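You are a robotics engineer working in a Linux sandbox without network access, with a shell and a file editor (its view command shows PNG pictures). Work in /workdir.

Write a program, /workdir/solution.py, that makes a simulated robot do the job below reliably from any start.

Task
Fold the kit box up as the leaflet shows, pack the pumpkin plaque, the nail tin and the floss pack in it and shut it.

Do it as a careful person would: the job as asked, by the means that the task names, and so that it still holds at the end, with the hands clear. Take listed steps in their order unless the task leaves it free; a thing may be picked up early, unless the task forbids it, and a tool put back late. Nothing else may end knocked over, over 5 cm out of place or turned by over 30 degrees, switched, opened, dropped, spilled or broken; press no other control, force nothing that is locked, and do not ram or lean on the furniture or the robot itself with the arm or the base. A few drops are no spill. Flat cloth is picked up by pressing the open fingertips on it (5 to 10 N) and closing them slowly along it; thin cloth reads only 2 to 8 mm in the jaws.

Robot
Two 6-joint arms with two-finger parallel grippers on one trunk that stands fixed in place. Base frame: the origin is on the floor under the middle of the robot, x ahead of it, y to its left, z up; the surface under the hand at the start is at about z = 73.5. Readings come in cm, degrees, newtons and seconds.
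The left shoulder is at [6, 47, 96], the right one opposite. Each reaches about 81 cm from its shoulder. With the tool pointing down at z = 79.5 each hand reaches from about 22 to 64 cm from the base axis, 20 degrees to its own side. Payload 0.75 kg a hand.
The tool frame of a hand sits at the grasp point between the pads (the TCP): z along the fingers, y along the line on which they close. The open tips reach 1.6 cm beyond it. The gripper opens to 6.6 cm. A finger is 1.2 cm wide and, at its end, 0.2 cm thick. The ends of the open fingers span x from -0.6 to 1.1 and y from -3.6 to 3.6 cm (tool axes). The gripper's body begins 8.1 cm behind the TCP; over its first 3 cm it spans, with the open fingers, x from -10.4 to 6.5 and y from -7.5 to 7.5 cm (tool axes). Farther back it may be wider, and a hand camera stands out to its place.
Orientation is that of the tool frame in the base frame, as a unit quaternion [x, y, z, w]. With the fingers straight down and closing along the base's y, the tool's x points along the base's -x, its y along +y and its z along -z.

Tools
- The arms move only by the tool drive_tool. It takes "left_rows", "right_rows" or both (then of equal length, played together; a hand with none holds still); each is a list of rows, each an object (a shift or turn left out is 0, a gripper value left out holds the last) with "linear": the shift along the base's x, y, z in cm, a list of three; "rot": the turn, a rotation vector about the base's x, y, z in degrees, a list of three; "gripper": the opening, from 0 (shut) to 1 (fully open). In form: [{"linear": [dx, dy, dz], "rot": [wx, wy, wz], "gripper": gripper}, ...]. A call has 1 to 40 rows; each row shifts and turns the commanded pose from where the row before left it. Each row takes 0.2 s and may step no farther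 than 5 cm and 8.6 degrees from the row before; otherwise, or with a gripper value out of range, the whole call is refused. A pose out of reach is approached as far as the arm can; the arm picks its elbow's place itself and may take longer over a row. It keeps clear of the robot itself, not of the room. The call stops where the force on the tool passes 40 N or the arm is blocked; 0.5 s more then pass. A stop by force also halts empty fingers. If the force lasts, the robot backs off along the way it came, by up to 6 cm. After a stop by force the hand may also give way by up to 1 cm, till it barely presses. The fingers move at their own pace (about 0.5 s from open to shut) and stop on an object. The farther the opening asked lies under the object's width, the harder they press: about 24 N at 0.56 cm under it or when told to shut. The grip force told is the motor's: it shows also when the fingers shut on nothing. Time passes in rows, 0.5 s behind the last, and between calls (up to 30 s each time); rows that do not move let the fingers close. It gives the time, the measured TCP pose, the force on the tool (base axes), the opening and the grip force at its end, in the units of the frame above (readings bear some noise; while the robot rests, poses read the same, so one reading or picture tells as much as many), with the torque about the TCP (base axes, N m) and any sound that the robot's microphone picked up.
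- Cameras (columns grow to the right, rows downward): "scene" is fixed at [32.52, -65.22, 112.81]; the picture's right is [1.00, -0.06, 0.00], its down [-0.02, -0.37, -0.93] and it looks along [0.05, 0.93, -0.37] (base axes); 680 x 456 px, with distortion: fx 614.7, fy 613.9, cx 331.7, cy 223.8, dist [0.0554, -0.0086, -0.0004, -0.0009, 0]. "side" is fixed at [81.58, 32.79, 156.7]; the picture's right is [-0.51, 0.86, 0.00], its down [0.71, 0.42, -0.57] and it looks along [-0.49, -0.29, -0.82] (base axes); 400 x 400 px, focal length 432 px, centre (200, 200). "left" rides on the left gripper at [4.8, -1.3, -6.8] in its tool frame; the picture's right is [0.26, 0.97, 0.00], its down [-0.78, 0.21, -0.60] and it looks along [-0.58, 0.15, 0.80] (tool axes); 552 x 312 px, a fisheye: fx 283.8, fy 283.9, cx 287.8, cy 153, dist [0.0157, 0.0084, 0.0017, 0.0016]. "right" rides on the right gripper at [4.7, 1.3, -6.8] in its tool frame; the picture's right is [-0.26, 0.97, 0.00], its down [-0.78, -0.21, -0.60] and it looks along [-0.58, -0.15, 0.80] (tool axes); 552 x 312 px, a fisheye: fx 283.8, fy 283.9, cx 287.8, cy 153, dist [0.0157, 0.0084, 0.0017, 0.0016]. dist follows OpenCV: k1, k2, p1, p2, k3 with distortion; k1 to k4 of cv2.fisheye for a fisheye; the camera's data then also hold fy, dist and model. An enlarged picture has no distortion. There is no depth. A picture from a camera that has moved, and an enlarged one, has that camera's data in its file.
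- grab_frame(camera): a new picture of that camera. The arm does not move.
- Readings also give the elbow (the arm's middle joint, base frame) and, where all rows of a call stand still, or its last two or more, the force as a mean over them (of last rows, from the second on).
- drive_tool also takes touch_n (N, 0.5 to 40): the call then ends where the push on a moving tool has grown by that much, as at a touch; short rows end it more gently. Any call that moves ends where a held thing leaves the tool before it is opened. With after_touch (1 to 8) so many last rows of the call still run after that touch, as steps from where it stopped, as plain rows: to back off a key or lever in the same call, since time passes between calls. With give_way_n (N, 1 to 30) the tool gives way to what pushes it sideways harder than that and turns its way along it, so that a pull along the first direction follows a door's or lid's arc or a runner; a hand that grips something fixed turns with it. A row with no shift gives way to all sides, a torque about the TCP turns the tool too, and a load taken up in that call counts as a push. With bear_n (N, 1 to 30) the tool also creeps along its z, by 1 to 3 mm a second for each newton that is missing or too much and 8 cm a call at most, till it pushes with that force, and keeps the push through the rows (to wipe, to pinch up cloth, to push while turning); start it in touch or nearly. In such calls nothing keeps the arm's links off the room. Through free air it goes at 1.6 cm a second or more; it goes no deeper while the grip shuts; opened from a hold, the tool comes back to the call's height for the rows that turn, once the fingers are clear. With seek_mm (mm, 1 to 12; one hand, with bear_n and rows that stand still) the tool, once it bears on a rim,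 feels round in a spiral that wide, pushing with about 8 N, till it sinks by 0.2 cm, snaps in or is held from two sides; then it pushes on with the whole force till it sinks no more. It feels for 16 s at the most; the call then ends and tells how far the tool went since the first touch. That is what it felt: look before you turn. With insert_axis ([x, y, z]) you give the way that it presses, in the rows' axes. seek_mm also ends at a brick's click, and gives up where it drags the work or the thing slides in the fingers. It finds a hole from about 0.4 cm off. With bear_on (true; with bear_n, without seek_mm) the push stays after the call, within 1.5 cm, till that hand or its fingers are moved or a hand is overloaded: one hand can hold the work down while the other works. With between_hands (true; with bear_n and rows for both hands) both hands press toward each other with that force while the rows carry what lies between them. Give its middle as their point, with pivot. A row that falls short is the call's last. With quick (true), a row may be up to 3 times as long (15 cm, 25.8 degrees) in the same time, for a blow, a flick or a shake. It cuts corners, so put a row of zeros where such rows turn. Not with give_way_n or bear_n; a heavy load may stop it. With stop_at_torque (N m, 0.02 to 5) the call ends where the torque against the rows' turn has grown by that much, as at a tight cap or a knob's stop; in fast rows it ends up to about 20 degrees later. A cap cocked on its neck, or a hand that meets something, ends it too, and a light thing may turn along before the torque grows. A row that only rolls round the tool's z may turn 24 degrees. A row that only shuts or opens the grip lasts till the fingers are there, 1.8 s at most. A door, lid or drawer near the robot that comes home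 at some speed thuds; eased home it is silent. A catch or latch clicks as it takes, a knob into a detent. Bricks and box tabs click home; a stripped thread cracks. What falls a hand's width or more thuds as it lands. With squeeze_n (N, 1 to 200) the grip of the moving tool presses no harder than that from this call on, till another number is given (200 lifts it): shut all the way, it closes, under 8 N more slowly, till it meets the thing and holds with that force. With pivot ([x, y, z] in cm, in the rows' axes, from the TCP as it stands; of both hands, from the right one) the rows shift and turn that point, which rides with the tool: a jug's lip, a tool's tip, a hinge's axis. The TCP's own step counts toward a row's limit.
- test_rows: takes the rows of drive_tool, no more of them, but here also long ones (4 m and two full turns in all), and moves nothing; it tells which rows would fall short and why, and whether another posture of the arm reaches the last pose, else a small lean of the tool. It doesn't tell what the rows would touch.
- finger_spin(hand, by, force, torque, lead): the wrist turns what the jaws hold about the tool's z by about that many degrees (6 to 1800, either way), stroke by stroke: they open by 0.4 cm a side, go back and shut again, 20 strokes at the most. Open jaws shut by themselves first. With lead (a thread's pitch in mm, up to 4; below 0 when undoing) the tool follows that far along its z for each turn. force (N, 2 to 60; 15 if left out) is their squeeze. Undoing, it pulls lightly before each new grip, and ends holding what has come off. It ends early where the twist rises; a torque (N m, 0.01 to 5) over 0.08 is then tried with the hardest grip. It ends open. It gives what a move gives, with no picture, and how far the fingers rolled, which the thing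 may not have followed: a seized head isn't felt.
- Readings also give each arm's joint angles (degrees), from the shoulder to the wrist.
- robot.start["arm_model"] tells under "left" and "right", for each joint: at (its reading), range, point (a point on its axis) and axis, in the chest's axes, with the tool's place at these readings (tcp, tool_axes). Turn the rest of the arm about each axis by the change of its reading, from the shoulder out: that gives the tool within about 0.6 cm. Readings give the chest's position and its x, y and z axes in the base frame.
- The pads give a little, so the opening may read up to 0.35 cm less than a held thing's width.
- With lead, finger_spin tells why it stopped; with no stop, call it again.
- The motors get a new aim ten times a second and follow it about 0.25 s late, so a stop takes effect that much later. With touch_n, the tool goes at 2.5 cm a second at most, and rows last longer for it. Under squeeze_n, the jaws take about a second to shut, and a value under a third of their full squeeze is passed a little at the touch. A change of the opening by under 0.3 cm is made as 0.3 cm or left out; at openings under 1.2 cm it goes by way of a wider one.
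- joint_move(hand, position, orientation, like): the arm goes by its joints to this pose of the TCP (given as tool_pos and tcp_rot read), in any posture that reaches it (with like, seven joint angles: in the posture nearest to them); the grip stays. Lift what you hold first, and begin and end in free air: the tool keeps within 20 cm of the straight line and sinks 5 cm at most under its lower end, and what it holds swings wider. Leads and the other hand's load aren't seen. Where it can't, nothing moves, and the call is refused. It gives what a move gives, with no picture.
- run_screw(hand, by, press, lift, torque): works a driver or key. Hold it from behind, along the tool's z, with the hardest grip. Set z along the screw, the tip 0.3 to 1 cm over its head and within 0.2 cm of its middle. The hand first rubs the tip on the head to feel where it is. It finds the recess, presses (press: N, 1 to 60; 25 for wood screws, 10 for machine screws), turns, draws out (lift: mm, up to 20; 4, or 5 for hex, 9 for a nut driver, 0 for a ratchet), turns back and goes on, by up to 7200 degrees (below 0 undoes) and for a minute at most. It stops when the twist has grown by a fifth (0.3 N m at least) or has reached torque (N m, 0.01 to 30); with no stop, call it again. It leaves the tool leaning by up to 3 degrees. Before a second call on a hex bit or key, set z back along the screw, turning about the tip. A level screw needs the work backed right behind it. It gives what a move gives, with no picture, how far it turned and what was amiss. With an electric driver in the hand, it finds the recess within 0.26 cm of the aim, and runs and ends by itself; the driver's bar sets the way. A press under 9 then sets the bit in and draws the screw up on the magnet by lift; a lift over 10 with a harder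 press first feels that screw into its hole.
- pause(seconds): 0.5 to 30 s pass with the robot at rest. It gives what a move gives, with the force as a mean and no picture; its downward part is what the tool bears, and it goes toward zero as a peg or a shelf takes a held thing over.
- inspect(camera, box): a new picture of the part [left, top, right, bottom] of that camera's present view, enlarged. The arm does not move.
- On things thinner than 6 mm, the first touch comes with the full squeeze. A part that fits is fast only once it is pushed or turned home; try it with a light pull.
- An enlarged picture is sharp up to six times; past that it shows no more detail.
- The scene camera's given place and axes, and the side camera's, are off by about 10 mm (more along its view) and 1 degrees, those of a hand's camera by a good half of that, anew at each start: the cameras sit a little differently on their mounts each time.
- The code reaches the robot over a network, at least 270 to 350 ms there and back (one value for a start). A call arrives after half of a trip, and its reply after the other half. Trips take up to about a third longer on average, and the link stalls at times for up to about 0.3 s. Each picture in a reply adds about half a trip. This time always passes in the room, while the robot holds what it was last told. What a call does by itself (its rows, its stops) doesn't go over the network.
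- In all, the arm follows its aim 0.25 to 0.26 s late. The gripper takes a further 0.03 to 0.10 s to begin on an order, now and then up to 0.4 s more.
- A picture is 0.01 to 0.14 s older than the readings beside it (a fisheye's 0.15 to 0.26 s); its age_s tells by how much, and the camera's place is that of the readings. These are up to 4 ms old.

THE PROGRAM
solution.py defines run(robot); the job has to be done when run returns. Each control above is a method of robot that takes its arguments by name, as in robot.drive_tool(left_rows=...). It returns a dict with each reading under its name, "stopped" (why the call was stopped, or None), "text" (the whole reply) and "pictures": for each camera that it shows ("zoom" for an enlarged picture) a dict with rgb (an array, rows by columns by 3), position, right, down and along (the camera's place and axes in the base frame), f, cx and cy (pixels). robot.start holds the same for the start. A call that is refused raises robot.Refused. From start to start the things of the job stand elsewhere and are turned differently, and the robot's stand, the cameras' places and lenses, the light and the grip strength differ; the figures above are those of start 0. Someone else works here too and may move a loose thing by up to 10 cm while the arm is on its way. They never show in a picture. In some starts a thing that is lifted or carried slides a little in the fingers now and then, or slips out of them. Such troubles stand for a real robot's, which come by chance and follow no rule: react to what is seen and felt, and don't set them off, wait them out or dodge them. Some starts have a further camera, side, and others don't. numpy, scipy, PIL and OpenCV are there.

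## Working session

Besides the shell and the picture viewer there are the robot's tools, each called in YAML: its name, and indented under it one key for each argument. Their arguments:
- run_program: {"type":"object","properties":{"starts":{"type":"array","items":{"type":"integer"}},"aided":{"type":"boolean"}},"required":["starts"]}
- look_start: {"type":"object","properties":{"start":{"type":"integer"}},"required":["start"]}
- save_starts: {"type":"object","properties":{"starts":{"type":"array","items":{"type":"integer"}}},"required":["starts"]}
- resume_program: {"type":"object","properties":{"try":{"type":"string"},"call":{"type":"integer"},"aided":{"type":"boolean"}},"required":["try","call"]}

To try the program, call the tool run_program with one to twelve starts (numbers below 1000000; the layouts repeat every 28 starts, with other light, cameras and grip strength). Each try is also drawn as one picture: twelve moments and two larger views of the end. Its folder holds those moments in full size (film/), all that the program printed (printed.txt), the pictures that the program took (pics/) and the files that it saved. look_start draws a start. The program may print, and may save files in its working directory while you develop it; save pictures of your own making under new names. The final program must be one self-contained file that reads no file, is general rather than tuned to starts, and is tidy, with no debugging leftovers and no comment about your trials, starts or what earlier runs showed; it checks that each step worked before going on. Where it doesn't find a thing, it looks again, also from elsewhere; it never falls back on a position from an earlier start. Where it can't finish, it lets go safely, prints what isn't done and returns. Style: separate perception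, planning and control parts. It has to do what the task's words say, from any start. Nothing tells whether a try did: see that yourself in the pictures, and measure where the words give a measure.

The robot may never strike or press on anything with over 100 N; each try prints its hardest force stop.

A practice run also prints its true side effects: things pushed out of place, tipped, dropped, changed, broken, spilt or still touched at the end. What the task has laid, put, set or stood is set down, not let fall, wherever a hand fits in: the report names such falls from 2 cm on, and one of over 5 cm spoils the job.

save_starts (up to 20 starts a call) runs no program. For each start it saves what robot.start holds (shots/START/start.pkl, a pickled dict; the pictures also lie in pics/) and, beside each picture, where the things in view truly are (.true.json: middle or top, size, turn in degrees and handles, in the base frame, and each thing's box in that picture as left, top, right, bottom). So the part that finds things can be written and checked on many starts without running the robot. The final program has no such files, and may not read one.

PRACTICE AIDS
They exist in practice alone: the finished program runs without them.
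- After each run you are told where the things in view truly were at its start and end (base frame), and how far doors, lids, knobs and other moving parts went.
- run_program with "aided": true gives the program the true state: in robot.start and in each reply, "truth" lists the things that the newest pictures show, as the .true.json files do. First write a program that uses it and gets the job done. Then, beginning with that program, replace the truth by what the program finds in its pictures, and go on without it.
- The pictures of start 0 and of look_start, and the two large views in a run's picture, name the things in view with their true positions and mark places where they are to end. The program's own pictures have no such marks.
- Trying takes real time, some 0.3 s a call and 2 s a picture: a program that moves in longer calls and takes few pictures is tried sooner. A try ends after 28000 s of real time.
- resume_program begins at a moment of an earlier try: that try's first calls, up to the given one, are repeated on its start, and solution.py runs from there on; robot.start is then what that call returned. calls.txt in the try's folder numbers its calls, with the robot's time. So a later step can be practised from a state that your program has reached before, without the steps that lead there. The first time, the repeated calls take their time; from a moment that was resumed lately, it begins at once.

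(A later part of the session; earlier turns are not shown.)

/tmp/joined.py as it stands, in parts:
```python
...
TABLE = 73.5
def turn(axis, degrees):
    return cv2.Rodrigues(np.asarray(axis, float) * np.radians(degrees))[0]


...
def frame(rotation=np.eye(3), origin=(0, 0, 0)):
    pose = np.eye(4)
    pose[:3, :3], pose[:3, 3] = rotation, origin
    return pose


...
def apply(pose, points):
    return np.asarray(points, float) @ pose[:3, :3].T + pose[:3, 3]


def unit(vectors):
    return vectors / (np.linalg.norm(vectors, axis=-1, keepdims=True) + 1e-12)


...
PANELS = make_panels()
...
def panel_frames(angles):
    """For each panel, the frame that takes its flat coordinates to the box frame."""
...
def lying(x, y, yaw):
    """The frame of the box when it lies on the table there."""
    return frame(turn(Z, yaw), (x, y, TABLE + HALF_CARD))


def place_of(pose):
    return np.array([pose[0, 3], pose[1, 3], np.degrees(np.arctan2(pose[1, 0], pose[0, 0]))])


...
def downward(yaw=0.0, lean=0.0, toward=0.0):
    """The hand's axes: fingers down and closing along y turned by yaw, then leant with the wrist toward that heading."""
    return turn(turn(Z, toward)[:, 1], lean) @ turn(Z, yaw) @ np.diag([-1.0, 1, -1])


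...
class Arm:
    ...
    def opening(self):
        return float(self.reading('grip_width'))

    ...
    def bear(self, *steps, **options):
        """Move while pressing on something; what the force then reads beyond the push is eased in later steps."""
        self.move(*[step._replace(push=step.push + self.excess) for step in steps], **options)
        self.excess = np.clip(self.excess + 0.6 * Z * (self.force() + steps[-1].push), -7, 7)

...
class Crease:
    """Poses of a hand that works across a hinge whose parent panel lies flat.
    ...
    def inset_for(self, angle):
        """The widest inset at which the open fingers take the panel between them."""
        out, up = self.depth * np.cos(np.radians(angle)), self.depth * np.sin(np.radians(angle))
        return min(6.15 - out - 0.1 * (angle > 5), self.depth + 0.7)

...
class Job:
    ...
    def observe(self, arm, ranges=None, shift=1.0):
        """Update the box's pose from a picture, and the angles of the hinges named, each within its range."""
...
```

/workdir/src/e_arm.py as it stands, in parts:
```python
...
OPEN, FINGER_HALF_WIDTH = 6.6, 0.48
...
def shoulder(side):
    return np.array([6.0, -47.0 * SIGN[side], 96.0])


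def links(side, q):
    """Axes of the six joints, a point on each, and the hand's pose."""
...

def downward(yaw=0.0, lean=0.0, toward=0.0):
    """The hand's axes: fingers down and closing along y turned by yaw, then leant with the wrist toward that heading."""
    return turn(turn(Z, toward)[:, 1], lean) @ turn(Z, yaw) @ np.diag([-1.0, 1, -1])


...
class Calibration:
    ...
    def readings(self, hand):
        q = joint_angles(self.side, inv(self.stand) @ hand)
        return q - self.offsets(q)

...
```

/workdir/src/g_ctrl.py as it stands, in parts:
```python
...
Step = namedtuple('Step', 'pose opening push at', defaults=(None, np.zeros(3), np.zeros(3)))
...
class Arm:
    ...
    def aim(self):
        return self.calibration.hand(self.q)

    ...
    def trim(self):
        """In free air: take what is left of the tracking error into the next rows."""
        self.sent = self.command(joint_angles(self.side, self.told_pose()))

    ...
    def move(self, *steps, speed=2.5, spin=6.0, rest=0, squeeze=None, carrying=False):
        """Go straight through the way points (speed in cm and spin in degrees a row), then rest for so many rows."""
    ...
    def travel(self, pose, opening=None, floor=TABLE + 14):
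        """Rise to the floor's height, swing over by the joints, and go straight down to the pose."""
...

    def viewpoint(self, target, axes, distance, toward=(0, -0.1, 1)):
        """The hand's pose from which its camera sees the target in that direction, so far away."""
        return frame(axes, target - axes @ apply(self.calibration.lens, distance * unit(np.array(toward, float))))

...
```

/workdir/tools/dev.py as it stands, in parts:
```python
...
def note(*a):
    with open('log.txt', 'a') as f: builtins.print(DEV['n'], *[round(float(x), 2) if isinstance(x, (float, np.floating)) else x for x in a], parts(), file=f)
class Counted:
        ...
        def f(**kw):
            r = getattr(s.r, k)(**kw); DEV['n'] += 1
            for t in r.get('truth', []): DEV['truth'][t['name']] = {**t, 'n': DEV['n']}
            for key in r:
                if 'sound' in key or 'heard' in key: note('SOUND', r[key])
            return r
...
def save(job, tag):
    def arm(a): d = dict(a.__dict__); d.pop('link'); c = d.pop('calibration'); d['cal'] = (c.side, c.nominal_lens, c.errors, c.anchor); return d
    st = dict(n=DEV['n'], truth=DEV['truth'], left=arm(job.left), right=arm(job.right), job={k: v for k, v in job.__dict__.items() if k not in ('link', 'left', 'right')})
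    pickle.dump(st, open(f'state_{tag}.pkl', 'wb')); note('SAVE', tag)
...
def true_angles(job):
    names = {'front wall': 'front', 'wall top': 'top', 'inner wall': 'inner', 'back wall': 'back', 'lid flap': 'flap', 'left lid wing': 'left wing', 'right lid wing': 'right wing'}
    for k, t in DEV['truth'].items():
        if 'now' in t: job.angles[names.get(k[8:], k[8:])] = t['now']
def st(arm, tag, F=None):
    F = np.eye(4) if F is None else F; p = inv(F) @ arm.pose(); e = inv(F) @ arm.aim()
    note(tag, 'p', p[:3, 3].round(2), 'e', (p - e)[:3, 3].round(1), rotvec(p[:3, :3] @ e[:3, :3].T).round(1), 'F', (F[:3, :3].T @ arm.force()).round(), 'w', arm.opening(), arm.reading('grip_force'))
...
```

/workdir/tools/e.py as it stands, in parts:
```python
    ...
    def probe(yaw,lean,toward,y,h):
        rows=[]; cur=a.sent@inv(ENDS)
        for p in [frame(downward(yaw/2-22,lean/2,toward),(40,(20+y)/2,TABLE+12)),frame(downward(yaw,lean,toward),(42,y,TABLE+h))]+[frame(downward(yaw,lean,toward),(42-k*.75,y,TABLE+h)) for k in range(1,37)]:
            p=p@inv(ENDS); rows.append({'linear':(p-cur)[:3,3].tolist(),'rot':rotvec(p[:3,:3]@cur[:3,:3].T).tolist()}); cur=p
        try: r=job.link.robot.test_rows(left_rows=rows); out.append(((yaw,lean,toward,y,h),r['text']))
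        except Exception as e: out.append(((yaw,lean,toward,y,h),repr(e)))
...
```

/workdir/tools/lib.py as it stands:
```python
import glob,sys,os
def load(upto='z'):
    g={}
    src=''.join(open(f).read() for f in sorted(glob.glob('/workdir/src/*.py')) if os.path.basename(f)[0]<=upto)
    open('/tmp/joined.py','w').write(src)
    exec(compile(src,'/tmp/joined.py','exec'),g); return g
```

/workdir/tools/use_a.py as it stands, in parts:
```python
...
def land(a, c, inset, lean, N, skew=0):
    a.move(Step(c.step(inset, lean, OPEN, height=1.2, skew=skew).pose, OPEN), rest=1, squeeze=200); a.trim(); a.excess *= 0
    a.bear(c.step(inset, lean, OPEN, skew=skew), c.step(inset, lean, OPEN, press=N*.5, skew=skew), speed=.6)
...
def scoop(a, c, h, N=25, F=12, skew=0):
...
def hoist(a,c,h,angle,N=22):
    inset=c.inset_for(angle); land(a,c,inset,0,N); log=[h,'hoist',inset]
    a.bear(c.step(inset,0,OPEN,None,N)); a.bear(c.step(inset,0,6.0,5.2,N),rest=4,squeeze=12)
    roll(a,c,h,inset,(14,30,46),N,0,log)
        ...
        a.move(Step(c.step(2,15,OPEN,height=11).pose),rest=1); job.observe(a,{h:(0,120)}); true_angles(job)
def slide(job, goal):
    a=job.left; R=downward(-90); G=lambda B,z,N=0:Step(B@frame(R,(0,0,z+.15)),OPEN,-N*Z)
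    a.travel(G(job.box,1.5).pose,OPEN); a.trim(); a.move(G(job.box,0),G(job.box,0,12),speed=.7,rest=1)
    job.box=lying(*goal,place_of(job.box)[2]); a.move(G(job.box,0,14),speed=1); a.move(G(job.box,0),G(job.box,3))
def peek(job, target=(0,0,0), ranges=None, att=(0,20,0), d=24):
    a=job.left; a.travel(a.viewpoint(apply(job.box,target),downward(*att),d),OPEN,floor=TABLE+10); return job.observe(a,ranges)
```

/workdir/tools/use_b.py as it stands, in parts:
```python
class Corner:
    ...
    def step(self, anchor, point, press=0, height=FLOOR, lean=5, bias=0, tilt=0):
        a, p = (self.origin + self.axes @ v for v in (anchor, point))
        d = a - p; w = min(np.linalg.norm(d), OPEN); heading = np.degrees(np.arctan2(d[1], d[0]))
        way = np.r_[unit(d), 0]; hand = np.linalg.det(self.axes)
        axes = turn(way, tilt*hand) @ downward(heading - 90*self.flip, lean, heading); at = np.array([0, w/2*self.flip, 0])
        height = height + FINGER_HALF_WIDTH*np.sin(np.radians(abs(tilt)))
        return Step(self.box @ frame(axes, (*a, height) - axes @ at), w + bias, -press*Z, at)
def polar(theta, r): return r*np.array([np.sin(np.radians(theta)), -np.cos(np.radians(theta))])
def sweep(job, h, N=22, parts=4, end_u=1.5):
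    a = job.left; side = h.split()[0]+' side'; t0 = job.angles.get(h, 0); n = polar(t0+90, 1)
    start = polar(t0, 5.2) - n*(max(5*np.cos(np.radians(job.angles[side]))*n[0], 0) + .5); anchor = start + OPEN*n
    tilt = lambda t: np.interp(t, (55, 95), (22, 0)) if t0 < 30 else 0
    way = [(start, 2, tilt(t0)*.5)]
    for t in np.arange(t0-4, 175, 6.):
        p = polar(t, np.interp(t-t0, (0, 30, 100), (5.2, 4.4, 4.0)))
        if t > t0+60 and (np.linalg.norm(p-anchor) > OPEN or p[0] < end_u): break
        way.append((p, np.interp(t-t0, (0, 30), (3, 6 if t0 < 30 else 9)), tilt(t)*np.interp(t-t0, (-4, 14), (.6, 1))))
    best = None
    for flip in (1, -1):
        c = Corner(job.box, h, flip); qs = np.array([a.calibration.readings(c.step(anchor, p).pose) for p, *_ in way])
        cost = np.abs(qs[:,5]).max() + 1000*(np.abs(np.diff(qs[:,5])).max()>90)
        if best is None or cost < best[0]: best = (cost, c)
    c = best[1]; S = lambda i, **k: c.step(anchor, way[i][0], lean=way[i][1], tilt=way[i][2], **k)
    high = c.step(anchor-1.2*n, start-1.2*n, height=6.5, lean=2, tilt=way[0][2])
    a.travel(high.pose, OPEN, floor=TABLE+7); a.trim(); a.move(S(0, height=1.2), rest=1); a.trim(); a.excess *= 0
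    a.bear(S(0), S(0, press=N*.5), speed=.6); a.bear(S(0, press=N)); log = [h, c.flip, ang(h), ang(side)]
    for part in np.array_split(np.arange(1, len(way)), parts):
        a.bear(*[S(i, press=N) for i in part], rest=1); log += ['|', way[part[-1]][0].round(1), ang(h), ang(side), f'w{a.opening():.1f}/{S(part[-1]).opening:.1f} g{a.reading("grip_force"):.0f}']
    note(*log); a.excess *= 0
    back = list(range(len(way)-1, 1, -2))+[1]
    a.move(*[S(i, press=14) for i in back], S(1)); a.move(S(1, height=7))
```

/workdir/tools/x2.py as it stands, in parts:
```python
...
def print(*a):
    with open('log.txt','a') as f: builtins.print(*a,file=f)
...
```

```bash
cd /workdir && d=$(ls -d runs/* | tail -1); cut -c1-900 $d/log.txt
```

```text
90 ((-210, 0, 180, 12, 0.2), "left hand would fall short: row 28, 29, 30, 31, 32, 33, 34, 35, 36, 37, 38 (row 28: the arm would meet the robot's body; short by 0.9 cm and 0.0 degrees; no clear posture reaches the last pose from here)") 
90 ((-90, 20, 180, 12, 0.2), "left hand would fall short: row 21, 22, 23, 24, 25, 26, 27, 28, 29, 30, 31, 32, 33, 34, 35, 36, 37, 38 (row 21: the arm would meet the robot's body; short by 1.0 cm and 0.0 degrees; no clear posture reaches the last pose from here)") 
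```

```bash
cd /workdir && cat > tools/f8.py <<'EOF'
import sys,pickle,re; sys.path.insert(0,'/workdir/tools')
from lib import *
globals().update(load())
D=[]
for k,t in pickle.load(open('/workdir/runs/046_start16/probe.pkl','rb')):
    m=re.search(r"\(row (\d+): ([^;]*); short by ([\d.]+) cm",t)
    if m: x=42-(int(m[1])-2)*.75+float(m[3]); D.append((k,x,m[2]))
    else: D.append((k,None,t[:50]))
if __name__=='__main__':
    for i in range(0,len(D),6): print(' '.join(f"{k[:2]+k[2:] if 0 else ','.join(map(str,k))}:{x and round(x,1)}{'' if 'body' in w else '*'+w[:12]}" for k,x,w in D[i:i+6]))
EOF
python3 tools/f8.py
```

```text
-210,0,180,12,0.2:23.4 -180,0,180,12,0.2:21.8 -150,0,180,12,0.2:23.4 -120,0,180,12,0.2:25.4 -90,0,180,12,0.2:25.4 -60,0,180,12,0.2:24.9
-30,0,180,12,0.2:23.8 0,0,180,12,0.2:23.9 30,0,180,12,0.2:22.9 60,0,180,12,0.2:24.9 90,0,180,12,0.2:25.4 -210,20,180,12,0.2:32.8
-180,20,180,12,0.2:33.4 -150,20,180,12,0.2:32.6 -120,20,180,12,0.2:29.4 -90,20,180,12,0.2:28.8 -60,20,180,12,0.2:28.4 -30,20,180,12,0.2:26.9
0,20,180,12,0.2:26.9 30,20,180,12,0.2:26.2 60,20,180,12,0.2:28.2 90,20,180,12,0.2:33.9*joint 6 at i -210,40,180,12,0.2:34.6 -180,40,180,12,0.2:34.8
-150,40,180,12,0.2:34.8 -120,40,180,12,0.2:32.3 -90,40,180,12,0.2:31.2 -60,40,180,12,0.2:31.1 -30,40,180,12,0.2:30.9 0,40,180,12,0.2:30.8
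30,40,180,12,0.2:31.0 60,40,180,12,0.2:42.6*joint 6 at i 90,40,180,12,0.2:45.6*joint 6 at i 0,0,180,0,0.2:23.9 -90,0,180,0,0.2:25.4 -180,0,180,0,0.2:21.8
0,0,180,20,0.2:23.9 -90,0,180,20,0.2:25.4 -180,0,180,20,0.2:21.8 0,0,180,26,0.2:23.9 -90,0,180,26,0.2:25.4 -180,0,180,26,0.2:21.8
0,0,180,30,0.2:23.9 -90,0,180,30,0.2:25.4 -180,0,180,30,0.2:21.8 0,0,180,34,0.2:23.9 -90,0,180,34,0.2:25.4 -180,0,180,34,0.2:21.8
0,0,180,38,0.2:23.9 -90,0,180,38,0.2:25.4 -180,0,180,38,0.2:26.9 0,0,180,42,0.2:23.9 -90,0,180,42,0.2:25.4 -180,0,180,42,0.2:28.6
0,0,180,47,0.2:23.9 -90,0,180,47,0.2:25.4 -180,0,180,47,0.2:42.7*joint 6 at i 0,0,180,52,0.2:23.9 -90,0,180,52,0.2:25.2 -180,0,180,52,0.2:44.5*joint 6 at i
0,0,180,58,0.2:23.9 -90,0,180,58,0.2:25.4 -180,0,180,58,0.2:46.8*joint 6 at i 0,0,180,12,2:20.3 -90,0,180,12,2:23.8 -180,0,180,12,2:20.9
0,0,180,12,4:20.2 -90,0,180,12,4:23.8 -180,0,180,12,4:20.6 0,0,180,12,6:19.1 -90,0,180,12,6:23.1 -180,0,180,12,6:19.9
0,0,180,12,8:18.8 -90,0,180,12,8:22.2 -180,0,180,12,8:19.1 0,25,90,12,0.2:23.9 0,25,-90,12,0.2:23.9 0,25,0,12,0.2:18.9
-90,25,90,12,0.2:25.4 -90,25,-90,12,0.2:25.4 -90,25,0,12,0.2:21.1 -180,25,90,12,0.2:36.0*joint 6 at i -180,25,-90,12,0.2:28.8 -180,25,0,12,0.2:18.1
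90,25,90,12,0.2:25.2 90,25,-90,12,0.2:25.2 90,25,0,12,0.2:20.9
```

```bash
cd /workdir && cat > tools/f9.py <<'EOF'
import sys; sys.path.insert(0,'/workdir/tools')
from f8 import *
from scipy.optimize import least_squares
np.set_printoptions(precision=1,suppress=True,linewidth=200)
d=[(k,x) for k,x,w in D if x and 'body' in w and k[3]<36]
Rs=np.array([downward(*k[:3]) for k,x in d]); H=np.array([k[4] for k,x in d]); xs=np.array([x for k,x in d])
def spheres(p):
    p=p.reshape(-1,4); return np.vstack([p,p[:4]*(1,-1,1,1)])
def pred(p):
    S=spheres(p); P=np.einsum('nij,kj->nki',Rs,S[:,:3]); z=P[...,2]+H[:,None]+TABLE; up=np.maximum(z-82.5,0)+np.maximum(77.5-z,0)
    r=S[:,3]; reach=np.where(up<r,np.sqrt(np.maximum(r*r-up*up,1e-6)),-(up-r)*30)
    return (17+reach-P[...,0]).max(1)
best=None; rng=np.random.default_rng(0)
p0=np.array([[0,6,-10.5,2.4],[0,5,-5,2],[0,5,-8,2],[-9,1.5,-11.5,2],[4.4,-1.3,-9,2.5],[-6,0,-13,3],[4,0,-13,3]],float).ravel()
for t in range(150):
    q=p0+rng.normal(0,.7,len(p0))
    r=least_squares(lambda p:np.r_[pred(p)-xs,(p-p0)*.15],q,max_nfev=60)
    if best is None or r.cost<best.cost: best=r
print(best.cost,best.x.reshape(-1,4)); e=pred(best.x)-xs; print(e.std(),e.min(),e.max()); print([(d[i][0],round(e[i],1)) for i in np.argsort(-abs(e))[:6]])
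EOF
python3 tools/f9.py
```

```text
1.5182234807941275 [[ -0.3   4.3 -10.3   4.3]
 [ -0.2   3.2  -2.7   2.5]
 [ -0.2   3.3  -7.    3.8]
 [ -9.4   1.1 -12.1   3.2]
 [  4.6  -1.1  -9.4   2.4]
 [ -6.    0.  -13.    3. ]
 [  2.9   0.1 -13.2   3.4]]
0.18966007541710125 -0.4659281830087494 0.40478606000504413
[((-60, 40, 180, 12, 0.2), np.float64(-0.5)), ((-120, 0, 180, 12, 0.2), np.float64(-0.4)), ((30, 20, 180, 12, 0.2), np.float64(0.4)), ((90, 25, 0, 12, 0.2), np.float64(0.4)), ((-180, 40, 180, 12, 0.2), np.float64(0.4)), ((90, 25, 90, 12, 0.2), np.float64(0.3))]
```

```bash
cd /workdir && python3 - <<'EOF'
s=open('src/e_arm.py').read()
s=s.replace('''def downward(''','''# Balls (x, y, z, radius) round the hand that the robot keeps clear of its own beam.
HAND_BALLS = np.array([(x, s * y, z, r) for s in (-1, 1) for x, y, z, r in (
    (-0.2, 3.2, -2.7, 2.5), (-0.2, 3.3, -7.0, 3.8), (-0.3, 4.3, -10.3, 4.3), (-9.4, 1.1, -12.1, 3.2),
    (-6.0, 0.0, -13.0, 3.0), (4.6, 1.1, -9.4, 2.4), (2.9, 0.0, -13.2, 3.4))])
BEAM_EDGE, BEAM_TOP, BEAM_BOTTOM, FOOT_RADIUS = 17.0, 82.5, 77.5, 11.0


def leeway(side, q):
    """How far the arm is from its joints' ends, its singular poses and the robot's body; about in cm."""
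    centres = apply(links(side, q)[2], HAND_BALLS[:, :3])
    beam = np.hypot(np.maximum(centres[:, 0] - BEAM_EDGE, 0), np.maximum(centres[:, 2] - BEAM_TOP, 0))
    beam += np.minimum(centres[:, 0] - BEAM_EDGE, 0) * (centres[:, 2] < BEAM_TOP)
    foot = np.linalg.norm((centres - shoulder(side))[:, :2], axis=1) - FOOT_RADIUS
    joints = np.minimum(q - (-170, -100, 26, -160, 9, -170), (170, 68, 172, 160, 122, 170) - q) / 4
    return min(joints.min(), (np.minimum(beam, foot) - HAND_BALLS[:, 3]).min() - 0.6)


def downward(''',1)
open('src/e_arm.py','w').write(s)
s=open('src/g_ctrl.py').read()
s=s.replace('''    def viewpoint(''','''    def leeway(self, poses):
        """The least leeway on the way through these poses; a joint that would pass its end leaves none."""
        qs = np.array([self.calibration.readings(pose) for pose in poses])
        return -5.0 if np.any(np.abs(np.diff(qs, axis=0)) > 180) else min(leeway(self.side, q) for q in qs)

    def viewpoint(''',1)
open('src/g_ctrl.py','w').write(s)
s=open('tools/use_b.py').read()
i=s.index("    tilt = lambda t"); j=s.index("    c = best[1]")
s=s[:i]+'''    best = None
    for T in ((22, 17, 12) if t0 < 30 else (0,)):
        tilt = lambda t: np.interp(t, (55, 95), (T, 0))
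        way = [(start, 2, tilt(t0)*.5)]
        for t in np.arange(t0-4, 175, 6.):
            p = polar(t, np.interp(t-t0, (0, 30, 100), (5.2, 4.4, 4.0)))
            if t > t0+60 and (np.linalg.norm(p-anchor) > OPEN or p[0] < end_u): break
            way.append((p, np.interp(t-t0, (0, 30), (3, 6 if t0 < 30 else 9)), tilt(t)*np.interp(t-t0, (-4, 14), (.6, 1))))
        for flip in (1, -1):
            c = Corner(job.box, h, flip); room = a.leeway([c.step(anchor, p, lean=l, tilt=x).pose for p, l, x in way])
            score = min(room, .5)*10 + T*.1 + room*.05
            if best is None or score > best[0]: best = (score, c, way, T, room)
    way = best[2]
'''+s[j:]
s=s.replace("log = [h, c.flip,","log = [h, c.flip, best[3], best[4],")
open('tools/use_b.py','w').write(s)
s=open('tools/use_a.py').read()
i=s.index("def slide"); j=s.index("def peek")
s=s[:i]+'''def slide(job, goal):
    a=job.left; R=downward(-90); d=np.r_[unit(np.array(goal)-job.box[:2,3]),0]; G=lambda B,z,N=0,f=0:Step(B@frame(R,(0,0,z+.15)),OPEN,N*(f*d-Z))
    a.travel(G(job.box,1.5).pose,OPEN); a.trim(); a.move(G(job.box,0),G(job.box,0,12),speed=.7,rest=1)
    job.box=lying(*goal,place_of(job.box)[2]); a.move(G(job.box,0,14,.3),speed=1,rest=1); st(a,'slid'); a.move(G(job.box,0),G(job.box,3))
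'''+s[j:]
open('tools/use_a.py','w').write(s)
EOF
cat > tools/e.py <<'EOF'
def experiment(job):
    true_angles(job); slide(job,(38,15.5)); peek(job)
    for h in('left back ear','right back ear','left front ear','right front ear'):
        a=job.left
        for k in range(3):
            if job.angles.get(h,0)>82: break
            sweep(job,h,parts=2); true_angles(job)
            a.move(Step(frame(origin=7*Z)@a.aim()),rest=1); f=job.observe(a); true_angles(job); assert f.share>.7
    peek(job); save(job,'ears')
    h='inner'; c=Crease(job.box,h,-1); c.depth=4.98
    a.travel(c.step(2,15,OPEN,height=11).pose,OPEN,floor=TABLE+10); job.observe(a)
    for k in range(3):
        c=Crease(job.box,h,-1); c.depth=4.98; angle=job.angles.get(h,0)+job.angles.get('top',0)
        a.move(Step(c.step(c.inset_for(angle),0,OPEN,height=7).pose))
        if angle<3: scoop(a,c,h)
        else: hoist(a,c,h,0)
        true_angles(job); a.move(Step(c.step(2,15,OPEN,height=11).pose),rest=1); job.observe(a); true_angles(job); save(job,f'lift{k}')
EOF
python3 tools/mk.py 041 sides
```

```text
/workdir/runs/041_start16/state_sides.pkl call 171
```

resume_program:
  try: "041_start16"
  call: 171
  aided: true

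```text
start 16: the program ran to its end; ended at 409 s after 16 calls; force stops 0; side effects: none; picture: runs/047_start16/film.png
truly, at the start (base frame, cm): kit box middle [35.7, 11.0, 73.6], turned 5.0 degrees; pumpkin plaque middle [47.9, -13.1, 74.3], turned -20.0 degrees; kit box inside top [35.7, 11.2, 73.8], turned 5.0 degrees; nail tin middle [25.0, -16.9, 74.3], turned -88.0 degrees; floss pack middle [33.8, -16.2, 74.3], turned 161.0 degrees; kit box left side middle [25.4, 10.2, 73.6], turned to -0.0 degrees (shut 90.0, open 0.0); kit box front wall middle [36.5, 0.7, 73.6], turned to -0.0 degrees (shut 90.0, open 0.0); kit box back wall middle [34.8, 21.3, 73.6], turned to -0.0 degrees (shut 90.0, open 0.0); string pin middle [30.8, -23.6, 75.9], turned -90.0 degrees; kit box right side middle [46.0, 11.9, 73.6], turned to -0.0 degrees (shut 90.0, open 0.0); string pin middle [26.8, -23.6, 75.9], turned -90.0 degrees; kit box left front ear middle [26.3, -0.1, 73.6], turned to -0.0 degrees (shut 90.0, open 0.0); string pin middle [34.8, -23.6, 75.9], turned -90.0 degrees; kit box wall top middle [36.8, -2.2, 73.6], turned to -0.0 degrees (shut 90.0, open 0.0); kit box left back ear middle [24.6, 20.4, 73.6], turned to 0.0 degrees (shut 90.0, open 0.0); string pin middle [38.8, -23.6, 75.9], turned -90.0 degrees
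truly, at the end (base frame, cm): kit box middle [42.2, 15.1, 73.7], turned 21.0 degrees; pumpkin plaque middle [47.9, -13.1, 74.3], turned -20.0 degrees; kit box inside top [42.1, 15.2, 73.8], turned 21.0 degrees; nail tin middle [25.0, -16.9, 74.3], turned -88.0 degrees; floss pack middle [33.8, -16.2, 74.3], turned 161.0 degrees; kit box left back ear middle [32.9, 21.4, 76.8], turned to 48.4 degrees (shut 90.0, open 0.0); kit box left lid wing middle [26.2, 30.8, 73.7], turned to 0.2 degrees (shut 90.0, open 0.0); kit box back wall middle [38.5, 24.7, 73.7], turned to -0.0 degrees (shut 90.0, open 0.0); kit box lid middle [35.0, 33.8, 73.6], turned to 0.0 degrees (shut 90.0, open 0.0); kit box left side middle [34.3, 12.0, 76.2], turned to 72.5 degrees (shut 90.0, open 0.0); kit box right back ear middle [46.3, 27.6, 76.2], turned to -0.7 degrees (shut 90.0, open 0.0); kit box lid flap middle [31.6, 42.6, 73.7], turned to 0.1 degrees (shut 90.0, open 0.0); kit box right lid wing middle [43.5, 37.5, 73.7], turned to 0.2 degrees (shut 90.0, open 0.0); string pin middle [34.8, -28.4, 75.9], turned -90.0 degrees; string pin middle [30.8, -28.4, 75.9], turned -90.0 degrees; kit box right side middle [49.9, 18.0, 76.2], turned to 76.2 degrees (shut 90.0, open 0.0)
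truly, parts that move: kit box left side turns from 90 (shut) to 0 (open) degrees: -0 at the start, -0 to 98.2 on the way, 72.5 at the end; kit box front wall turns from 90 (shut) to 0 (open) degrees: -0 at the start, -0 to 2 on the way, 0.4 at the end; kit box back wall turns from 90 (shut) to 0 (open) degrees: -0 at the start, -8 to -0 on the way, -0 at the end; kit box right side turns from 90 (shut) to 0 (open) degrees: -0 at the start, -0 to 76.5 on the way, 76.2 at the end; kit box left front ear turns from 90 (shut) to 0 (open) degrees: -0 at the start, -0 to -0 on the way, -0 at the end; kit box wall top turns from 90 (shut) to 0 (open) degrees: -0 at the start, -0 to -0 on the way, -0 at the end; kit box left back ear turns from 90 (shut) to 0 (open) degrees: 0 at the start, 0 to 94.6 on the way, 48.4 at the end; kit box right front ear turns from 90 (shut) to 0 (open) degrees: -0.8 at the start, -0.8 to -0.8 on the way, -0.8 at the end
```

```bash
cd /workdir && tools/lg 1 seen
```

```text
== 047_start16
174 slid p [37.74 15.58 73.82] e [-0.3 0.1 0 ] [0.3 0.2 0 ] F [-9 3 18] w 6.59 0.0 [37.6,15.2 9 ls=71 rs=76]
183 left back ear 1 12 0.84 0 71 | [3.3 -2.8] 51 98 w2.6/2.7 g1 | [3.9 1 ] 95 91 w6.2/6.2 g0 [41.8,15.2 23 ls=91 rs=76 lbe=95]
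187 FAIL AssertionError() [('experiment', 947)] [42.2,15.1 21 ls=72 rs=76 lbe=48]
```

```bash
cd /workdir && python3 - <<'EOF'
s=open('tools/use_b.py').read()
i=s.index("def sweep"); j=s.index("    c = best[1]")
s=s[:i]+'''def sweep(job, h, N=22, parts=4, end_u=2.7):
    a = job.left; side = h.split()[0]+' side'; t0 = job.angles.get(h, 0); n = polar(t0+90, 1); thales = t0 < 33
    start = polar(t0, 3.0 if thales else 5.2) - n*(max(5*np.cos(np.radians(job.angles[side]))*n[0], 0) + .5); anchor = start + OPEN*n
    way = [(start, 2, 0)]
    if thales:
        for t in np.arange(t0-4, 175, 5.):
            m = polar(t+90, 1); w = anchor@m + .1
            if w < .55: break
            way.append((anchor - w*m, 3, 0))
    else:
        for t in np.arange(t0-4, 175, 6.):
            p = polar(t, np.interp(t-t0, (0, 30, 100), (5.2, 4.4, 4.0)))
            if t > 110 and (np.linalg.norm(p-anchor) > OPEN or p[0] < end_u): break
            way.append((p, np.interp(t-t0, (0, 30), (3, 9)), 0))
    best = None
    for flip in (1, -1):
        c = Corner(job.box, h, flip); room = a.leeway([c.step(anchor, p, lean=l, tilt=x).pose for p, l, x in way])
        if best is None or room > best[0]: best = (room, c)
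'''+s[j:]
s=s.replace("best[3], best[4],","best[0],")
open('tools/use_b.py','w').write(s)
EOF
sed -i 's/job.angles.get(h,0)>82/job.angles.get(h,0)>72/; s/for k in range(3):\n            if job/XX/' tools/e.py && python3 tools/mk.py 041 sides
```

```text
/workdir/runs/041_start16/state_sides.pkl call 171
```

resume_program:
  try: "041_start16"
  call: 171
  aided: true

```text
start 16: the program ran to its end; ended at 675 s after 132 calls; force stops 0; side effects: none; picture: runs/048_start16/film.png
truly, at the start (base frame, cm): kit box middle [35.7, 11.0, 73.6], turned 5.0 degrees; pumpkin plaque middle [47.9, -13.1, 74.3], turned -20.0 degrees; kit box inside top [35.7, 11.2, 73.8], turned 5.0 degrees; nail tin middle [25.0, -16.9, 74.3], turned -88.0 degrees; floss pack middle [33.8, -16.2, 74.3], turned 161.0 degrees; kit box left side middle [25.4, 10.2, 73.6], turned to -0.0 degrees (shut 90.0, open 0.0); kit box front wall middle [36.5, 0.7, 73.6], turned to -0.0 degrees (shut 90.0, open 0.0); kit box back wall middle [34.8, 21.3, 73.6], turned to -0.0 degrees (shut 90.0, open 0.0); string pin middle [30.8, -23.6, 75.9], turned -90.0 degrees; kit box right side middle [46.0, 11.9, 73.6], turned to -0.0 degrees (shut 90.0, open 0.0); string pin middle [26.8, -23.6, 75.9], turned -90.0 degrees; kit box left front ear middle [26.3, -0.1, 73.6], turned to -0.0 degrees (shut 90.0, open 0.0); string pin middle [34.8, -23.6, 75.9], turned -90.0 degrees; kit box wall top middle [36.8, -2.2, 73.6], turned to -0.0 degrees (shut 90.0, open 0.0); kit box left back ear middle [24.6, 20.4, 73.6], turned to 0.0 degrees (shut 90.0, open 0.0); string pin middle [38.8, -23.6, 75.9], turned -90.0 degrees
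truly, at the end (base frame, cm): kit box middle [38.1, 14.3, 73.7], turned 20.0 degrees; pumpkin plaque middle [47.9, -13.1, 74.3], turned -20.0 degrees; kit box inside top [38.0, 14.4, 73.8], turned 20.0 degrees; nail tin middle [25.0, -16.9, 74.3], turned -88.0 degrees; floss pack middle [33.8, -16.2, 74.3], turned 161.0 degrees; kit box inner wall middle [43.8, -1.0, 73.7], turned to -0.0 degrees (shut 90.0, open 0.0); kit box wall top middle [42.7, 1.8, 73.7], turned to 0.3 degrees (shut 90.0, open 0.0); kit box front wall middle [41.7, 4.6, 73.7], turned to 0.0 degrees (shut 90.0, open 0.0); kit box left front ear middle [35.0, 4.4, 77.3], turned to 72.0 degrees (shut 90.0, open 0.0); kit box right front ear middle [46.6, 8.8, 77.2], turned to 73.5 degrees (shut 90.0, open 0.0); kit box left side middle [29.8, 11.2, 76.0], turned to 63.6 degrees (shut 90.0, open 0.0); kit box right side middle [46.2, 17.3, 76.1], turned to 67.3 degrees (shut 90.0, open 0.0); string pin middle [42.8, -23.6, 75.9], turned -90.0 degrees; string pin middle [38.8, -23.6, 75.9], turned -90.0 degrees; string pin middle [34.8, -23.6, 75.9], turned -90.0 degrees; kit box right back ear middle [40.9, 24.1, 77.2], turned to 72.7 degrees (shut 90.0, open 0.0)
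truly, parts that move: kit box left side turns from 90 (shut) to 0 (open) degrees: -0 at the start, -0 to 86.7 on the way, 63.6 at the end; kit box front wall turns from 90 (shut) to 0 (open) degrees: -0 at the start, -0 to 0.2 on the way, 0 at the end; kit box back wall turns from 90 (shut) to 0 (open) degrees: -0 at the start, -0.7 to -0 on the way, -0.1 at the end; kit box right side turns from 90 (shut) to 0 (open) degrees: -0 at the start, -0 to 90.4 on the way, 67.3 at the end; kit box left front ear turns from 90 (shut) to 0 (open) degrees: -0 at the start, -0 to 138.9 on the way, 72 at the end; kit box wall top turns from 90 (shut) to 0 (open) degrees: -0 at the start, -0 to 0.3 on the way, 0.3 at the end; kit box left back ear turns from 90 (shut) to 0 (open) degrees: 0 at the start, 0 to 131.8 on the way, 69.2 at the end; kit box right front ear turns from 90 (shut) to 0 (open) degrees: -0.8 at the start, -0.8 to 138.1 on the way, 73.5 at the end
```

```bash
cd /workdir && tools/lg 1 seen
```

```text
== 048_start16
174 slid p [37.74 15.63 73.82] e [-0.3 0.1 0 ] [0.2 0.2 0.3] F [-9 3 16] w 6.59 0.0 [37.5,15.3 9 ls=71 rs=76]
183 left back ear 1 4.2 0 71 | [1.5 -4.2] 20 87 w3.1/3.2 g0 | [4.1 -3.5] 49 86 w0.5/0.6 g0 [37.1,15.4 9 ls=86 rs=76 lbe=49]
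193 left back ear -1 6.16 23 72 | [3.1 -3.3] 42 86 w3.3/3.4 g0 | [5.3 -1.6] 68 81 w0.7/0.7 g0 [38.3,15.0 10 ls=81 rs=76 lbe=68]
203 left back ear 1 7.03 34 72 | [4.2 -0.9] 110 81 w2.9/2.8 g0 | [3 2.7] 132 68 w5.8/5.8 g0 [39.3,15.0 14 ls=68 rs=76 lbe=132]
213 right back ear -1 7.58 -1 76 | [1.5 -4.3] 22 88 w3.5/3.6 g0 | [4.3 -3.7] 51 89 w0.8/0.8 g0 [40.0,14.6 14 ls=59 rs=89 lbe=70 rbe=51]
223 right back ear -1 8.14 25 77 | [3.2 -3.3] 46 86 w3.8/3.8 g0 | [5.6 -1.5] 75 86 w0.9/1.0 g0 [39.5,14.3 14 ls=59 rs=86 lbe=70 rbe=75]
233 right back ear -1 5.24 38 76 | [4.3 -0.6] 112 82 w2.9/3.0 g0 | [2.8 2.9] 138 71 w5.8/5.9 g0 [38.7,13.7 13 ls=59 rs=71 lbe=70 rbe=138]
243 left front ear 1 3.54 0 59 | [1 -3.7] 15 86 w2.7/2.7 g0 | [2.9 -3.5] 41 85 w0.8/0.8 g0 [38.5,13.2 12 ls=85 rs=66 lfe=41 lbe=69 rbe=73]
253 left front ear 1 3.86 19 73 | [2.8 -3.5] 43 86 w3.4/3.4 g0 | [5.2 -2 ] 72 83 w0.7/0.7 g0 [38.8,13.3 13 ls=83 rs=66 lfe=72 lbe=69 rbe=73]
263 left front ear 1 2.93 36 73 | [4.3 -0.7] 106 76 w2.7/2.8 g0 | [2.9 2.8] 139 65 w5.8/5.8 g0 [39.8,13.8 12 ls=65 rs=66 lfe=139 lbe=69 rbe=73]
273 right front ear 1 0.74 -1 66 | [1.4 -4 ] 24 90 w2.7/2.8 g0 | [3.5 -3.6] 48 90 w0.7/0.7 g0 [40.0,14.2 13 ls=64 rs=90 lfe=72 lbe=69 rbe=73 rfe=48]
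283 right front ear 1 2.53 23 77 | [3.1 -3.4] 46 88 w3.8/3.8 g0 | [5.6 -1.7] 75 88 w0.9/1.0 g0 [39.3,13.9 15 ls=64 rs=88 lfe=72 lbe=69 rbe=73 rfe=75]
293 right front ear -1 2.71 38 77 | [4.3 -0.6] 109 79 w3.1/3.0 g0 | [2.8 2.9] 138 69 w5.8/5.9 g0 [38.3,13.8 21 ls=64 rs=69 lfe=72 lbe=69 rbe=73 rfe=138]
299 SAVE ears [38.1,14.3 20 ls=64 rs=67 lfe=72 lbe=69 rbe=73 rfe=74]
303 FAIL Trouble('the left hand fell short: row 3 (row 3: joint 2 at its end (1 is at the shoulder); short by 1.9 cm and 1.0 degrees)') [('experiment', 956), ('scoop', 863), ('land', 848), ('move', 617), ('send', 633)] [38.1,14.3 
```

```bash
cd /workdir
cat > tools/use_c.py <<'EOF'
def face_pose(box, angles, h, r, lean, flip, along=0):
    """Hand with its ends on panel h, r from the hinge; lean is the fingers' angle to the panel."""
    P = PANELS[h]; F = box @ panel_frames(angles)[h]
    local = frame(np.column_stack([-P.outward, np.cross(Z, -P.outward), Z]), P.hinge)
    return F @ local @ frame(turn(Y, -90 + lean) @ downward(-90*flip), (-r, along, 0))
def haul(job, goal, h='left side'):
    a = job.left; goal = lying(*goal)
    G = lambda B, f, r=3.6: face_pose(B, job.angles, h, r, 3, f)
    room, f = max((a.leeway([G(job.box, f), G(goal, f)]), f) for f in (1, -1))
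    a.travel(G(job.box, f, 7), 3.4, floor=TABLE+10); a.trim(); a.move(Step(G(job.box, f)), rest=1); a.move(Step(G(job.box, f), 0), rest=4, squeeze=15)
    w = a.opening(); a.move(Step(G(goal, f)), rest=1, speed=1.5, spin=4); job.box = goal
    a.move(Step(G(goal, f), 3.0), rest=1); a.move(Step(G(goal, f, 8))); note('hauled', room, w)
def nudge(job, h, N=14):
    a = job.left; angle = job.angles[h]
    best = max((a.leeway([Crease(job.box, h, f).step(3.5, 0, 6).pose]), f) for f in (1, -1)); c = Crease(job.box, h, best[1]); inset = c.inset_for(angle)-.3
    a.travel(c.step(inset, 0, OPEN, height=7).pose, OPEN, floor=TABLE+7); land(a, c, inset, 2, N)
    a.bear(c.step(inset, 2, OPEN, None, N), *[c.step(inset, 2, w, w, N) for w in np.linspace(OPEN, inset+.1, 5)], rest=1); note('nudge', best)
    a.move(*[c.step(inset, 2, w, w, N) for w in np.linspace(inset+.1, OPEN, 4)], c.step(inset, 2, OPEN), c.step(inset, 2, OPEN, height=7))
EOF
cat > tools/e.py <<'EOF'
def experiment(job):
    true_angles(job); haul(job,(36,20,-5)); f=peek(job); a=job.left
    for h in('left side','right side'): nudge(job,h); true_angles(job); peek(job)
    save(job,'ready')
    h='inner'; c=Crease(job.box,h,-1); c.depth=4.98
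    a.travel(c.step(2,15,OPEN,height=11).pose,OPEN,floor=TABLE+10); job.observe(a)
    for k in range(3):
        c=Crease(job.box,h,-1); c.depth=4.98; angle=job.angles.get(h,0)+job.angles.get('top',0)
        a.move(Step(c.step(c.inset_for(angle),0,OPEN,height=7).pose))
        if angle<3: scoop(a,c,h)
        else: hoist(a,c,h,angle)
        true_angles(job); a.move(Step(c.step(2,15,OPEN,height=11).pose),rest=1); job.observe(a); true_angles(job); save(job,f'lift{k}')
EOF
python3 tools/mk.py 048 ears
```

```text
/workdir/runs/048_start16/state_ears.pkl call 299
```

resume_program:
  try: "048_start16"
  call: 299
  aided: true

```text
start 16: the program ran to its end; ended at 680 s after 5 calls; force stops 0; side effects: kit left side is still touched; picture: runs/049_start16/film.png
truly, at the start (base frame, cm): kit box middle [35.7, 11.0, 73.6], turned 5.0 degrees; pumpkin plaque middle [47.9, -13.1, 74.3], turned -20.0 degrees; kit box inside top [35.7, 11.2, 73.8], turned 5.0 degrees; nail tin middle [25.0, -16.9, 74.3], turned -88.0 degrees; floss pack middle [33.8, -16.2, 74.3], turned 161.0 degrees; kit box left side middle [25.4, 10.2, 73.6], turned to -0.0 degrees (shut 90.0, open 0.0); kit box front wall middle [36.5, 0.7, 73.6], turned to -0.0 degrees (shut 90.0, open 0.0); kit box back wall middle [34.8, 21.3, 73.6], turned to -0.0 degrees (shut 90.0, open 0.0); string pin middle [30.8, -23.6, 75.9], turned -90.0 degrees; kit box right side middle [46.0, 11.9, 73.6], turned to -0.0 degrees (shut 90.0, open 0.0); string pin middle [26.8, -23.6, 75.9], turned -90.0 degrees; kit box left front ear middle [26.3, -0.1, 73.6], turned to -0.0 degrees (shut 90.0, open 0.0); string pin middle [34.8, -23.6, 75.9], turned -90.0 degrees; kit box wall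 top middle [36.8, -2.2, 73.6], turned to -0.0 degrees (shut 90.0, open 0.0); kit box left back ear middle [24.6, 20.4, 73.6], turned to 0.0 degrees (shut 90.0, open 0.0); string pin middle [38.8, -23.6, 75.9], turned -90.0 degrees
truly, at the end (base frame, cm): kit box middle [37.4, 16.3, 73.7], turned 11.0 degrees; pumpkin plaque middle [47.9, -13.1, 74.3], turned -20.0 degrees; kit box inside top [37.4, 16.4, 73.8], turned 11.0 degrees; nail tin middle [25.0, -16.9, 74.3], turned -88.0 degrees; floss pack middle [33.8, -16.2, 74.3], turned 161.0 degrees; kit box left side middle [28.9, 14.6, 76.1], turned to 66.2 degrees (shut 90.0, open 0.0); kit box left back ear middle [29.7, 23.3, 77.2], turned to 69.2 degrees (shut 90.0, open 0.0); kit box left front ear middle [33.0, 7.0, 77.3], turned to 72.0 degrees (shut 90.0, open 0.0); kit box back wall middle [35.4, 26.4, 73.7], turned to 0.3 degrees (shut 90.0, open 0.0); kit box front wall middle [39.5, 6.2, 73.7], turned to -0.0 degrees (shut 90.0, open 0.0); kit box wall top middle [40.1, 3.2, 73.8], turned to 0.3 degrees (shut 90.0, open 0.0); kit box right back ear middle [41.8, 25.5, 77.2], turned to 72.7 degrees (shut 90.0, open 0.0); kit box right front ear middle [45.0, 9.5, 77.3], turned to 73.4 degrees (shut 90.0, open 0.0); kit box right side middle [46.0, 18.0, 76.1], turned to 67.3 degrees (shut 90.0, open 0.0); kit box inner wall middle [40.7, 0.3, 73.8], turned to -0.0 degrees (shut 90.0, open 0.0); kit box left lid wing middle [24.3, 34.5, 73.7], turned to 0.1 degrees (shut 90.0, open 0.0)
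truly, parts that move: kit box left side turns from 90 (shut) to 0 (open) degrees: -0 at the start, -0 to 86.7 on the way, 66.2 at the end; kit box front wall turns from 90 (shut) to 0 (open) degrees: -0 at the start, -0 to 0.2 on the way, -0 at the end; kit box back wall turns from 90 (shut) to 0 (open) degrees: -0 at the start, -0.7 to 0.3 on the way, 0.3 at the end; kit box right side turns from 90 (shut) to 0 (open) degrees: -0 at the start, -0 to 90.4 on the way, 67.3 at the end; kit box left front ear turns from 90 (shut) to 0 (open) degrees: -0 at the start, -0 to 138.9 on the way, 72 at the end; kit box wall top turns from 90 (shut) to 0 (open) degrees: -0 at the start, -0 to 0.3 on the way, 0.3 at the end; kit box left back ear turns from 90 (shut) to 0 (open) degrees: 0 at the start, 0 to 131.8 on the way, 69.2 at the end; kit box right front ear turns from 90 (shut) to 0 (open) degrees: -0.8 at the start, -0.8 to 138.1 on the way, 73.4 at the end
```

```bash
cd /workdir && tools/lg 1 | sed 's/ l[bf]e=[0-9?]*//g; s/ r[bf]e=[0-9?]*//g'
```

```text
== 049_start16
304 FAIL Trouble("the left hand fell short: row 3 (row 3: the arm would meet the robot's body; short by 0.6 cm and 1.0 degrees)") [('experiment', 961), ('haul', 952), ('move', 617), ('send', 633)] [37.5,16.2 12 ls=66 rs=67 
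```

```bash
cd /workdir && python3 - <<'EOF'
s=open('tools/use_c.py').read()
s=s.replace("""    G = lambda B, f, r=3.6: face_pose(B, job.angles, h, r, 3, f)
    room, f = max((a.leeway([G(job.box, f), G(goal, f)]), f) for f in (1, -1))""","""    G = lambda B, f, r=3.6: face_pose(B, job.angles, f[0], r, 3, f[1])
    room, f = max((a.leeway([G(job.box, f), G(goal, f)]), f) for f in [(h, s) for s in (1, -1) for h in ('left side', 'right side')])""")
open('tools/use_c.py','w').write(s)
EOF
python3 tools/mk.py 048 ears
```

```text
/workdir/runs/048_start16/state_ears.pkl call 299
```

resume_program:
  try: "048_start16"
  call: 299
  aided: true

```text
start 16: the program ran to its end; ended at 761 s after 43 calls; force stops 0; side effects: kit roll is still touched; kit inner is still touched; picture: runs/050_start16/film.png
truly, at the start (base frame, cm): kit box middle [35.7, 11.0, 73.6], turned 5.0 degrees; pumpkin plaque middle [47.9, -13.1, 74.3], turned -20.0 degrees; kit box inside top [35.7, 11.2, 73.8], turned 5.0 degrees; nail tin middle [25.0, -16.9, 74.3], turned -88.0 degrees; floss pack middle [33.8, -16.2, 74.3], turned 161.0 degrees; kit box left side middle [25.4, 10.2, 73.6], turned to -0.0 degrees (shut 90.0, open 0.0); kit box front wall middle [36.5, 0.7, 73.6], turned to -0.0 degrees (shut 90.0, open 0.0); kit box back wall middle [34.8, 21.3, 73.6], turned to -0.0 degrees (shut 90.0, open 0.0); string pin middle [30.8, -23.6, 75.9], turned -90.0 degrees; kit box right side middle [46.0, 11.9, 73.6], turned to -0.0 degrees (shut 90.0, open 0.0); string pin middle [26.8, -23.6, 75.9], turned -90.0 degrees; kit box left front ear middle [26.3, -0.1, 73.6], turned to -0.0 degrees (shut 90.0, open 0.0); string pin middle [34.8, -23.6,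 75.9], turned -90.0 degrees; kit box wall top middle [36.8, -2.2, 73.6], turned to -0.0 degrees (shut 90.0, open 0.0); kit box left back ear middle [24.6, 20.4, 73.6], turned to 0.0 degrees (shut 90.0, open 0.0); string pin middle [38.8, -23.6, 75.9], turned -90.0 degrees
truly, at the end (base frame, cm): kit box middle [36.1, 20.0, 73.7], turned -3.0 degrees; pumpkin plaque middle [47.9, -13.1, 74.3], turned -20.0 degrees; kit box inside top [36.1, 20.2, 73.8], turned -3.0 degrees; nail tin middle [25.0, -16.9, 74.3], turned -88.0 degrees; floss pack middle [33.8, -16.2, 74.3], turned 161.0 degrees; kit box inner wall middle [35.3, 4.2, 75.2], turned to 25.5 degrees (shut 90.0, open 0.0); kit box wall top middle [35.5, 6.7, 73.7], turned to 9.3 degrees (shut 90.0, open 0.0); kit box front wall middle [35.6, 9.7, 73.6], turned to -0.1 degrees (shut 90.0, open 0.0); kit box left front ear middle [29.9, 12.1, 77.0], turned to 71.8 degrees (shut 90.0, open 0.0); kit box right front ear middle [41.2, 11.6, 76.9], turned to 73.2 degrees (shut 90.0, open 0.0); kit box left side middle [27.7, 20.4, 76.2], turned to 72.5 degrees (shut 90.0, open 0.0); kit box right side middle [44.3, 19.6, 76.3], turned to 77.4 degrees (shut 90.0, open 0.0); kit box right back ear middle [42.0, 27.9, 76.8], turned to 72.5 degrees (shut 90.0, open 0.0); kit box left back ear middle [30.7, 28.7, 77.0], turned to 69.0 degrees (shut 90.0, open 0.0); string pin middle [34.8, -28.4, 75.9], turned -90.0 degrees; string pin middle [30.8, -28.4, 75.9], turned -90.0 degrees
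truly, parts that move: kit box left side turns from 90 (shut) to 0 (open) degrees: -0 at the start, -0 to 83.7 on the way, 72.5 at the end; kit box front wall turns from 90 (shut) to 0 (open) degrees: -0 at the start, -0.1 to -0 on the way, -0.1 at the end; kit box back wall turns from 90 (shut) to 0 (open) degrees: -0 at the start, -0.1 to -0 on the way, -0 at the end; kit box right side turns from 90 (shut) to 0 (open) degrees: -0 at the start, -0 to 84.5 on the way, 77.4 at the end; kit box left front ear turns from 90 (shut) to 0 (open) degrees: -0 at the start, -0 to 72 on the way, 71.8 at the end; kit box wall top turns from 90 (shut) to 0 (open) degrees: -0 at the start, -0 to 14.2 on the way, 9.3 at the end; kit box left back ear turns from 90 (shut) to 0 (open) degrees: 0 at the start, 0 to 69.2 on the way, 69 at the end; kit box right front ear turns from 90 (shut) to 0 (open) degrees: 73.5 at the start, 73.2 to 73.5 on the way, 73.2 at the end
```

```bash
cd /workdir && tools/lg 1 | sed 's/ l[bf]e=[0-9?]*//g; s/ r[bf]e=[0-9?]*//g'
```

```text
== 050_start16
305 hauled 4.24 0.22 [36.1,19.6 -4 ls=64 rs=70]
307 seen [36.12 19.77 -3.93] {} 0.85 226 [36.1,19.6 -4 ls=64 rs=70]
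311 nudge ((2.959859275355815), -1) [35.6,19.7 -4 ls=84 rs=70]
314 seen [36.84 19.85 -2.53] {} 0.92 271 [36.7,19.6 -3 ls=73 rs=70]
318 nudge ((6.951349842682706), 1) [36.9,19.6 -2 ls=73 rs=84]
321 seen [36.25 19.96 -2.21] {} 0.92 250 [36.1,19.7 -2 ls=72 rs=77]
321 SAVE ready [36.1,19.7 -2 ls=72 rs=77]
323 seen [36.25 19.9 -2.15] {} 1.0 47 [36.1,19.7 -2 ls=72 rs=77]
342 FAIL Trouble('the left hand fell short: row 2 (row 2: joint 6 at its end (1 is at the shoulder); short by 0.5 cm and 2.0 degrees)') [('experiment', 969), ('scoop', 875), ('roll', 857), ('bear', 637), ('move', 617), ('send', 63
```

```bash
cd /workdir && cat >> tools/use_c.py <<'EOF'
def crease_for(job, h, top=46):
    a = job.left
    room, f = max((a.leeway([Crease(job.box, h, f).step(1, l, 6).pose for l in (0, top/2, top)]), f) for f in (1, -1)); c = Crease(job.box, h, f)
    if h == 'inner': c.depth = 4.98
    c.room = room; return c
EOF
cat > tools/e.py <<'EOF'
def experiment(job):
    a=job.left; h='inner'; c=crease_for(job,h); note(c.flip,c.room)
    a.travel(c.step(2,15,OPEN,height=11).pose,OPEN,floor=TABLE+10); job.observe(a)
    for k in range(3):
        c=crease_for(job,h); angle=job.angles.get(h,0)+job.angles.get('top',0)
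        a.move(Step(c.step(c.inset_for(angle),0,OPEN,height=7).pose))
        if angle<3: scoop(a,c,h)
        else: hoist(a,c,h,angle)
        true_angles(job); a.move(Step(c.step(2,15,OPEN,height=11).pose),rest=1); job.observe(a); true_angles(job); save(job,f'lift{k}')
EOF
cat > tools/lg <<'EOF'
#!/bin/bash
# lg [n runs] [grep -v pattern] ; env Q = sed pattern of part names to drop
for d in $(ls -d /workdir/runs/* | tail -${1:-1}); do echo "== $(basename $d)"; grep -v "${2:-^$}" $d/log.txt | sed -E "s/np.float64//g; s/\[ */[/g; s/\. /  /g; s/\.\]/]/g; s/  */ /g; s/ (${Q:-zzz})=[-0-9?]*//g" | cut -c1-${W:-230}; done
EOF
python3 tools/mk.py 050 ready
```

```text
/workdir/runs/050_start16/state_ready.pkl call 321
```

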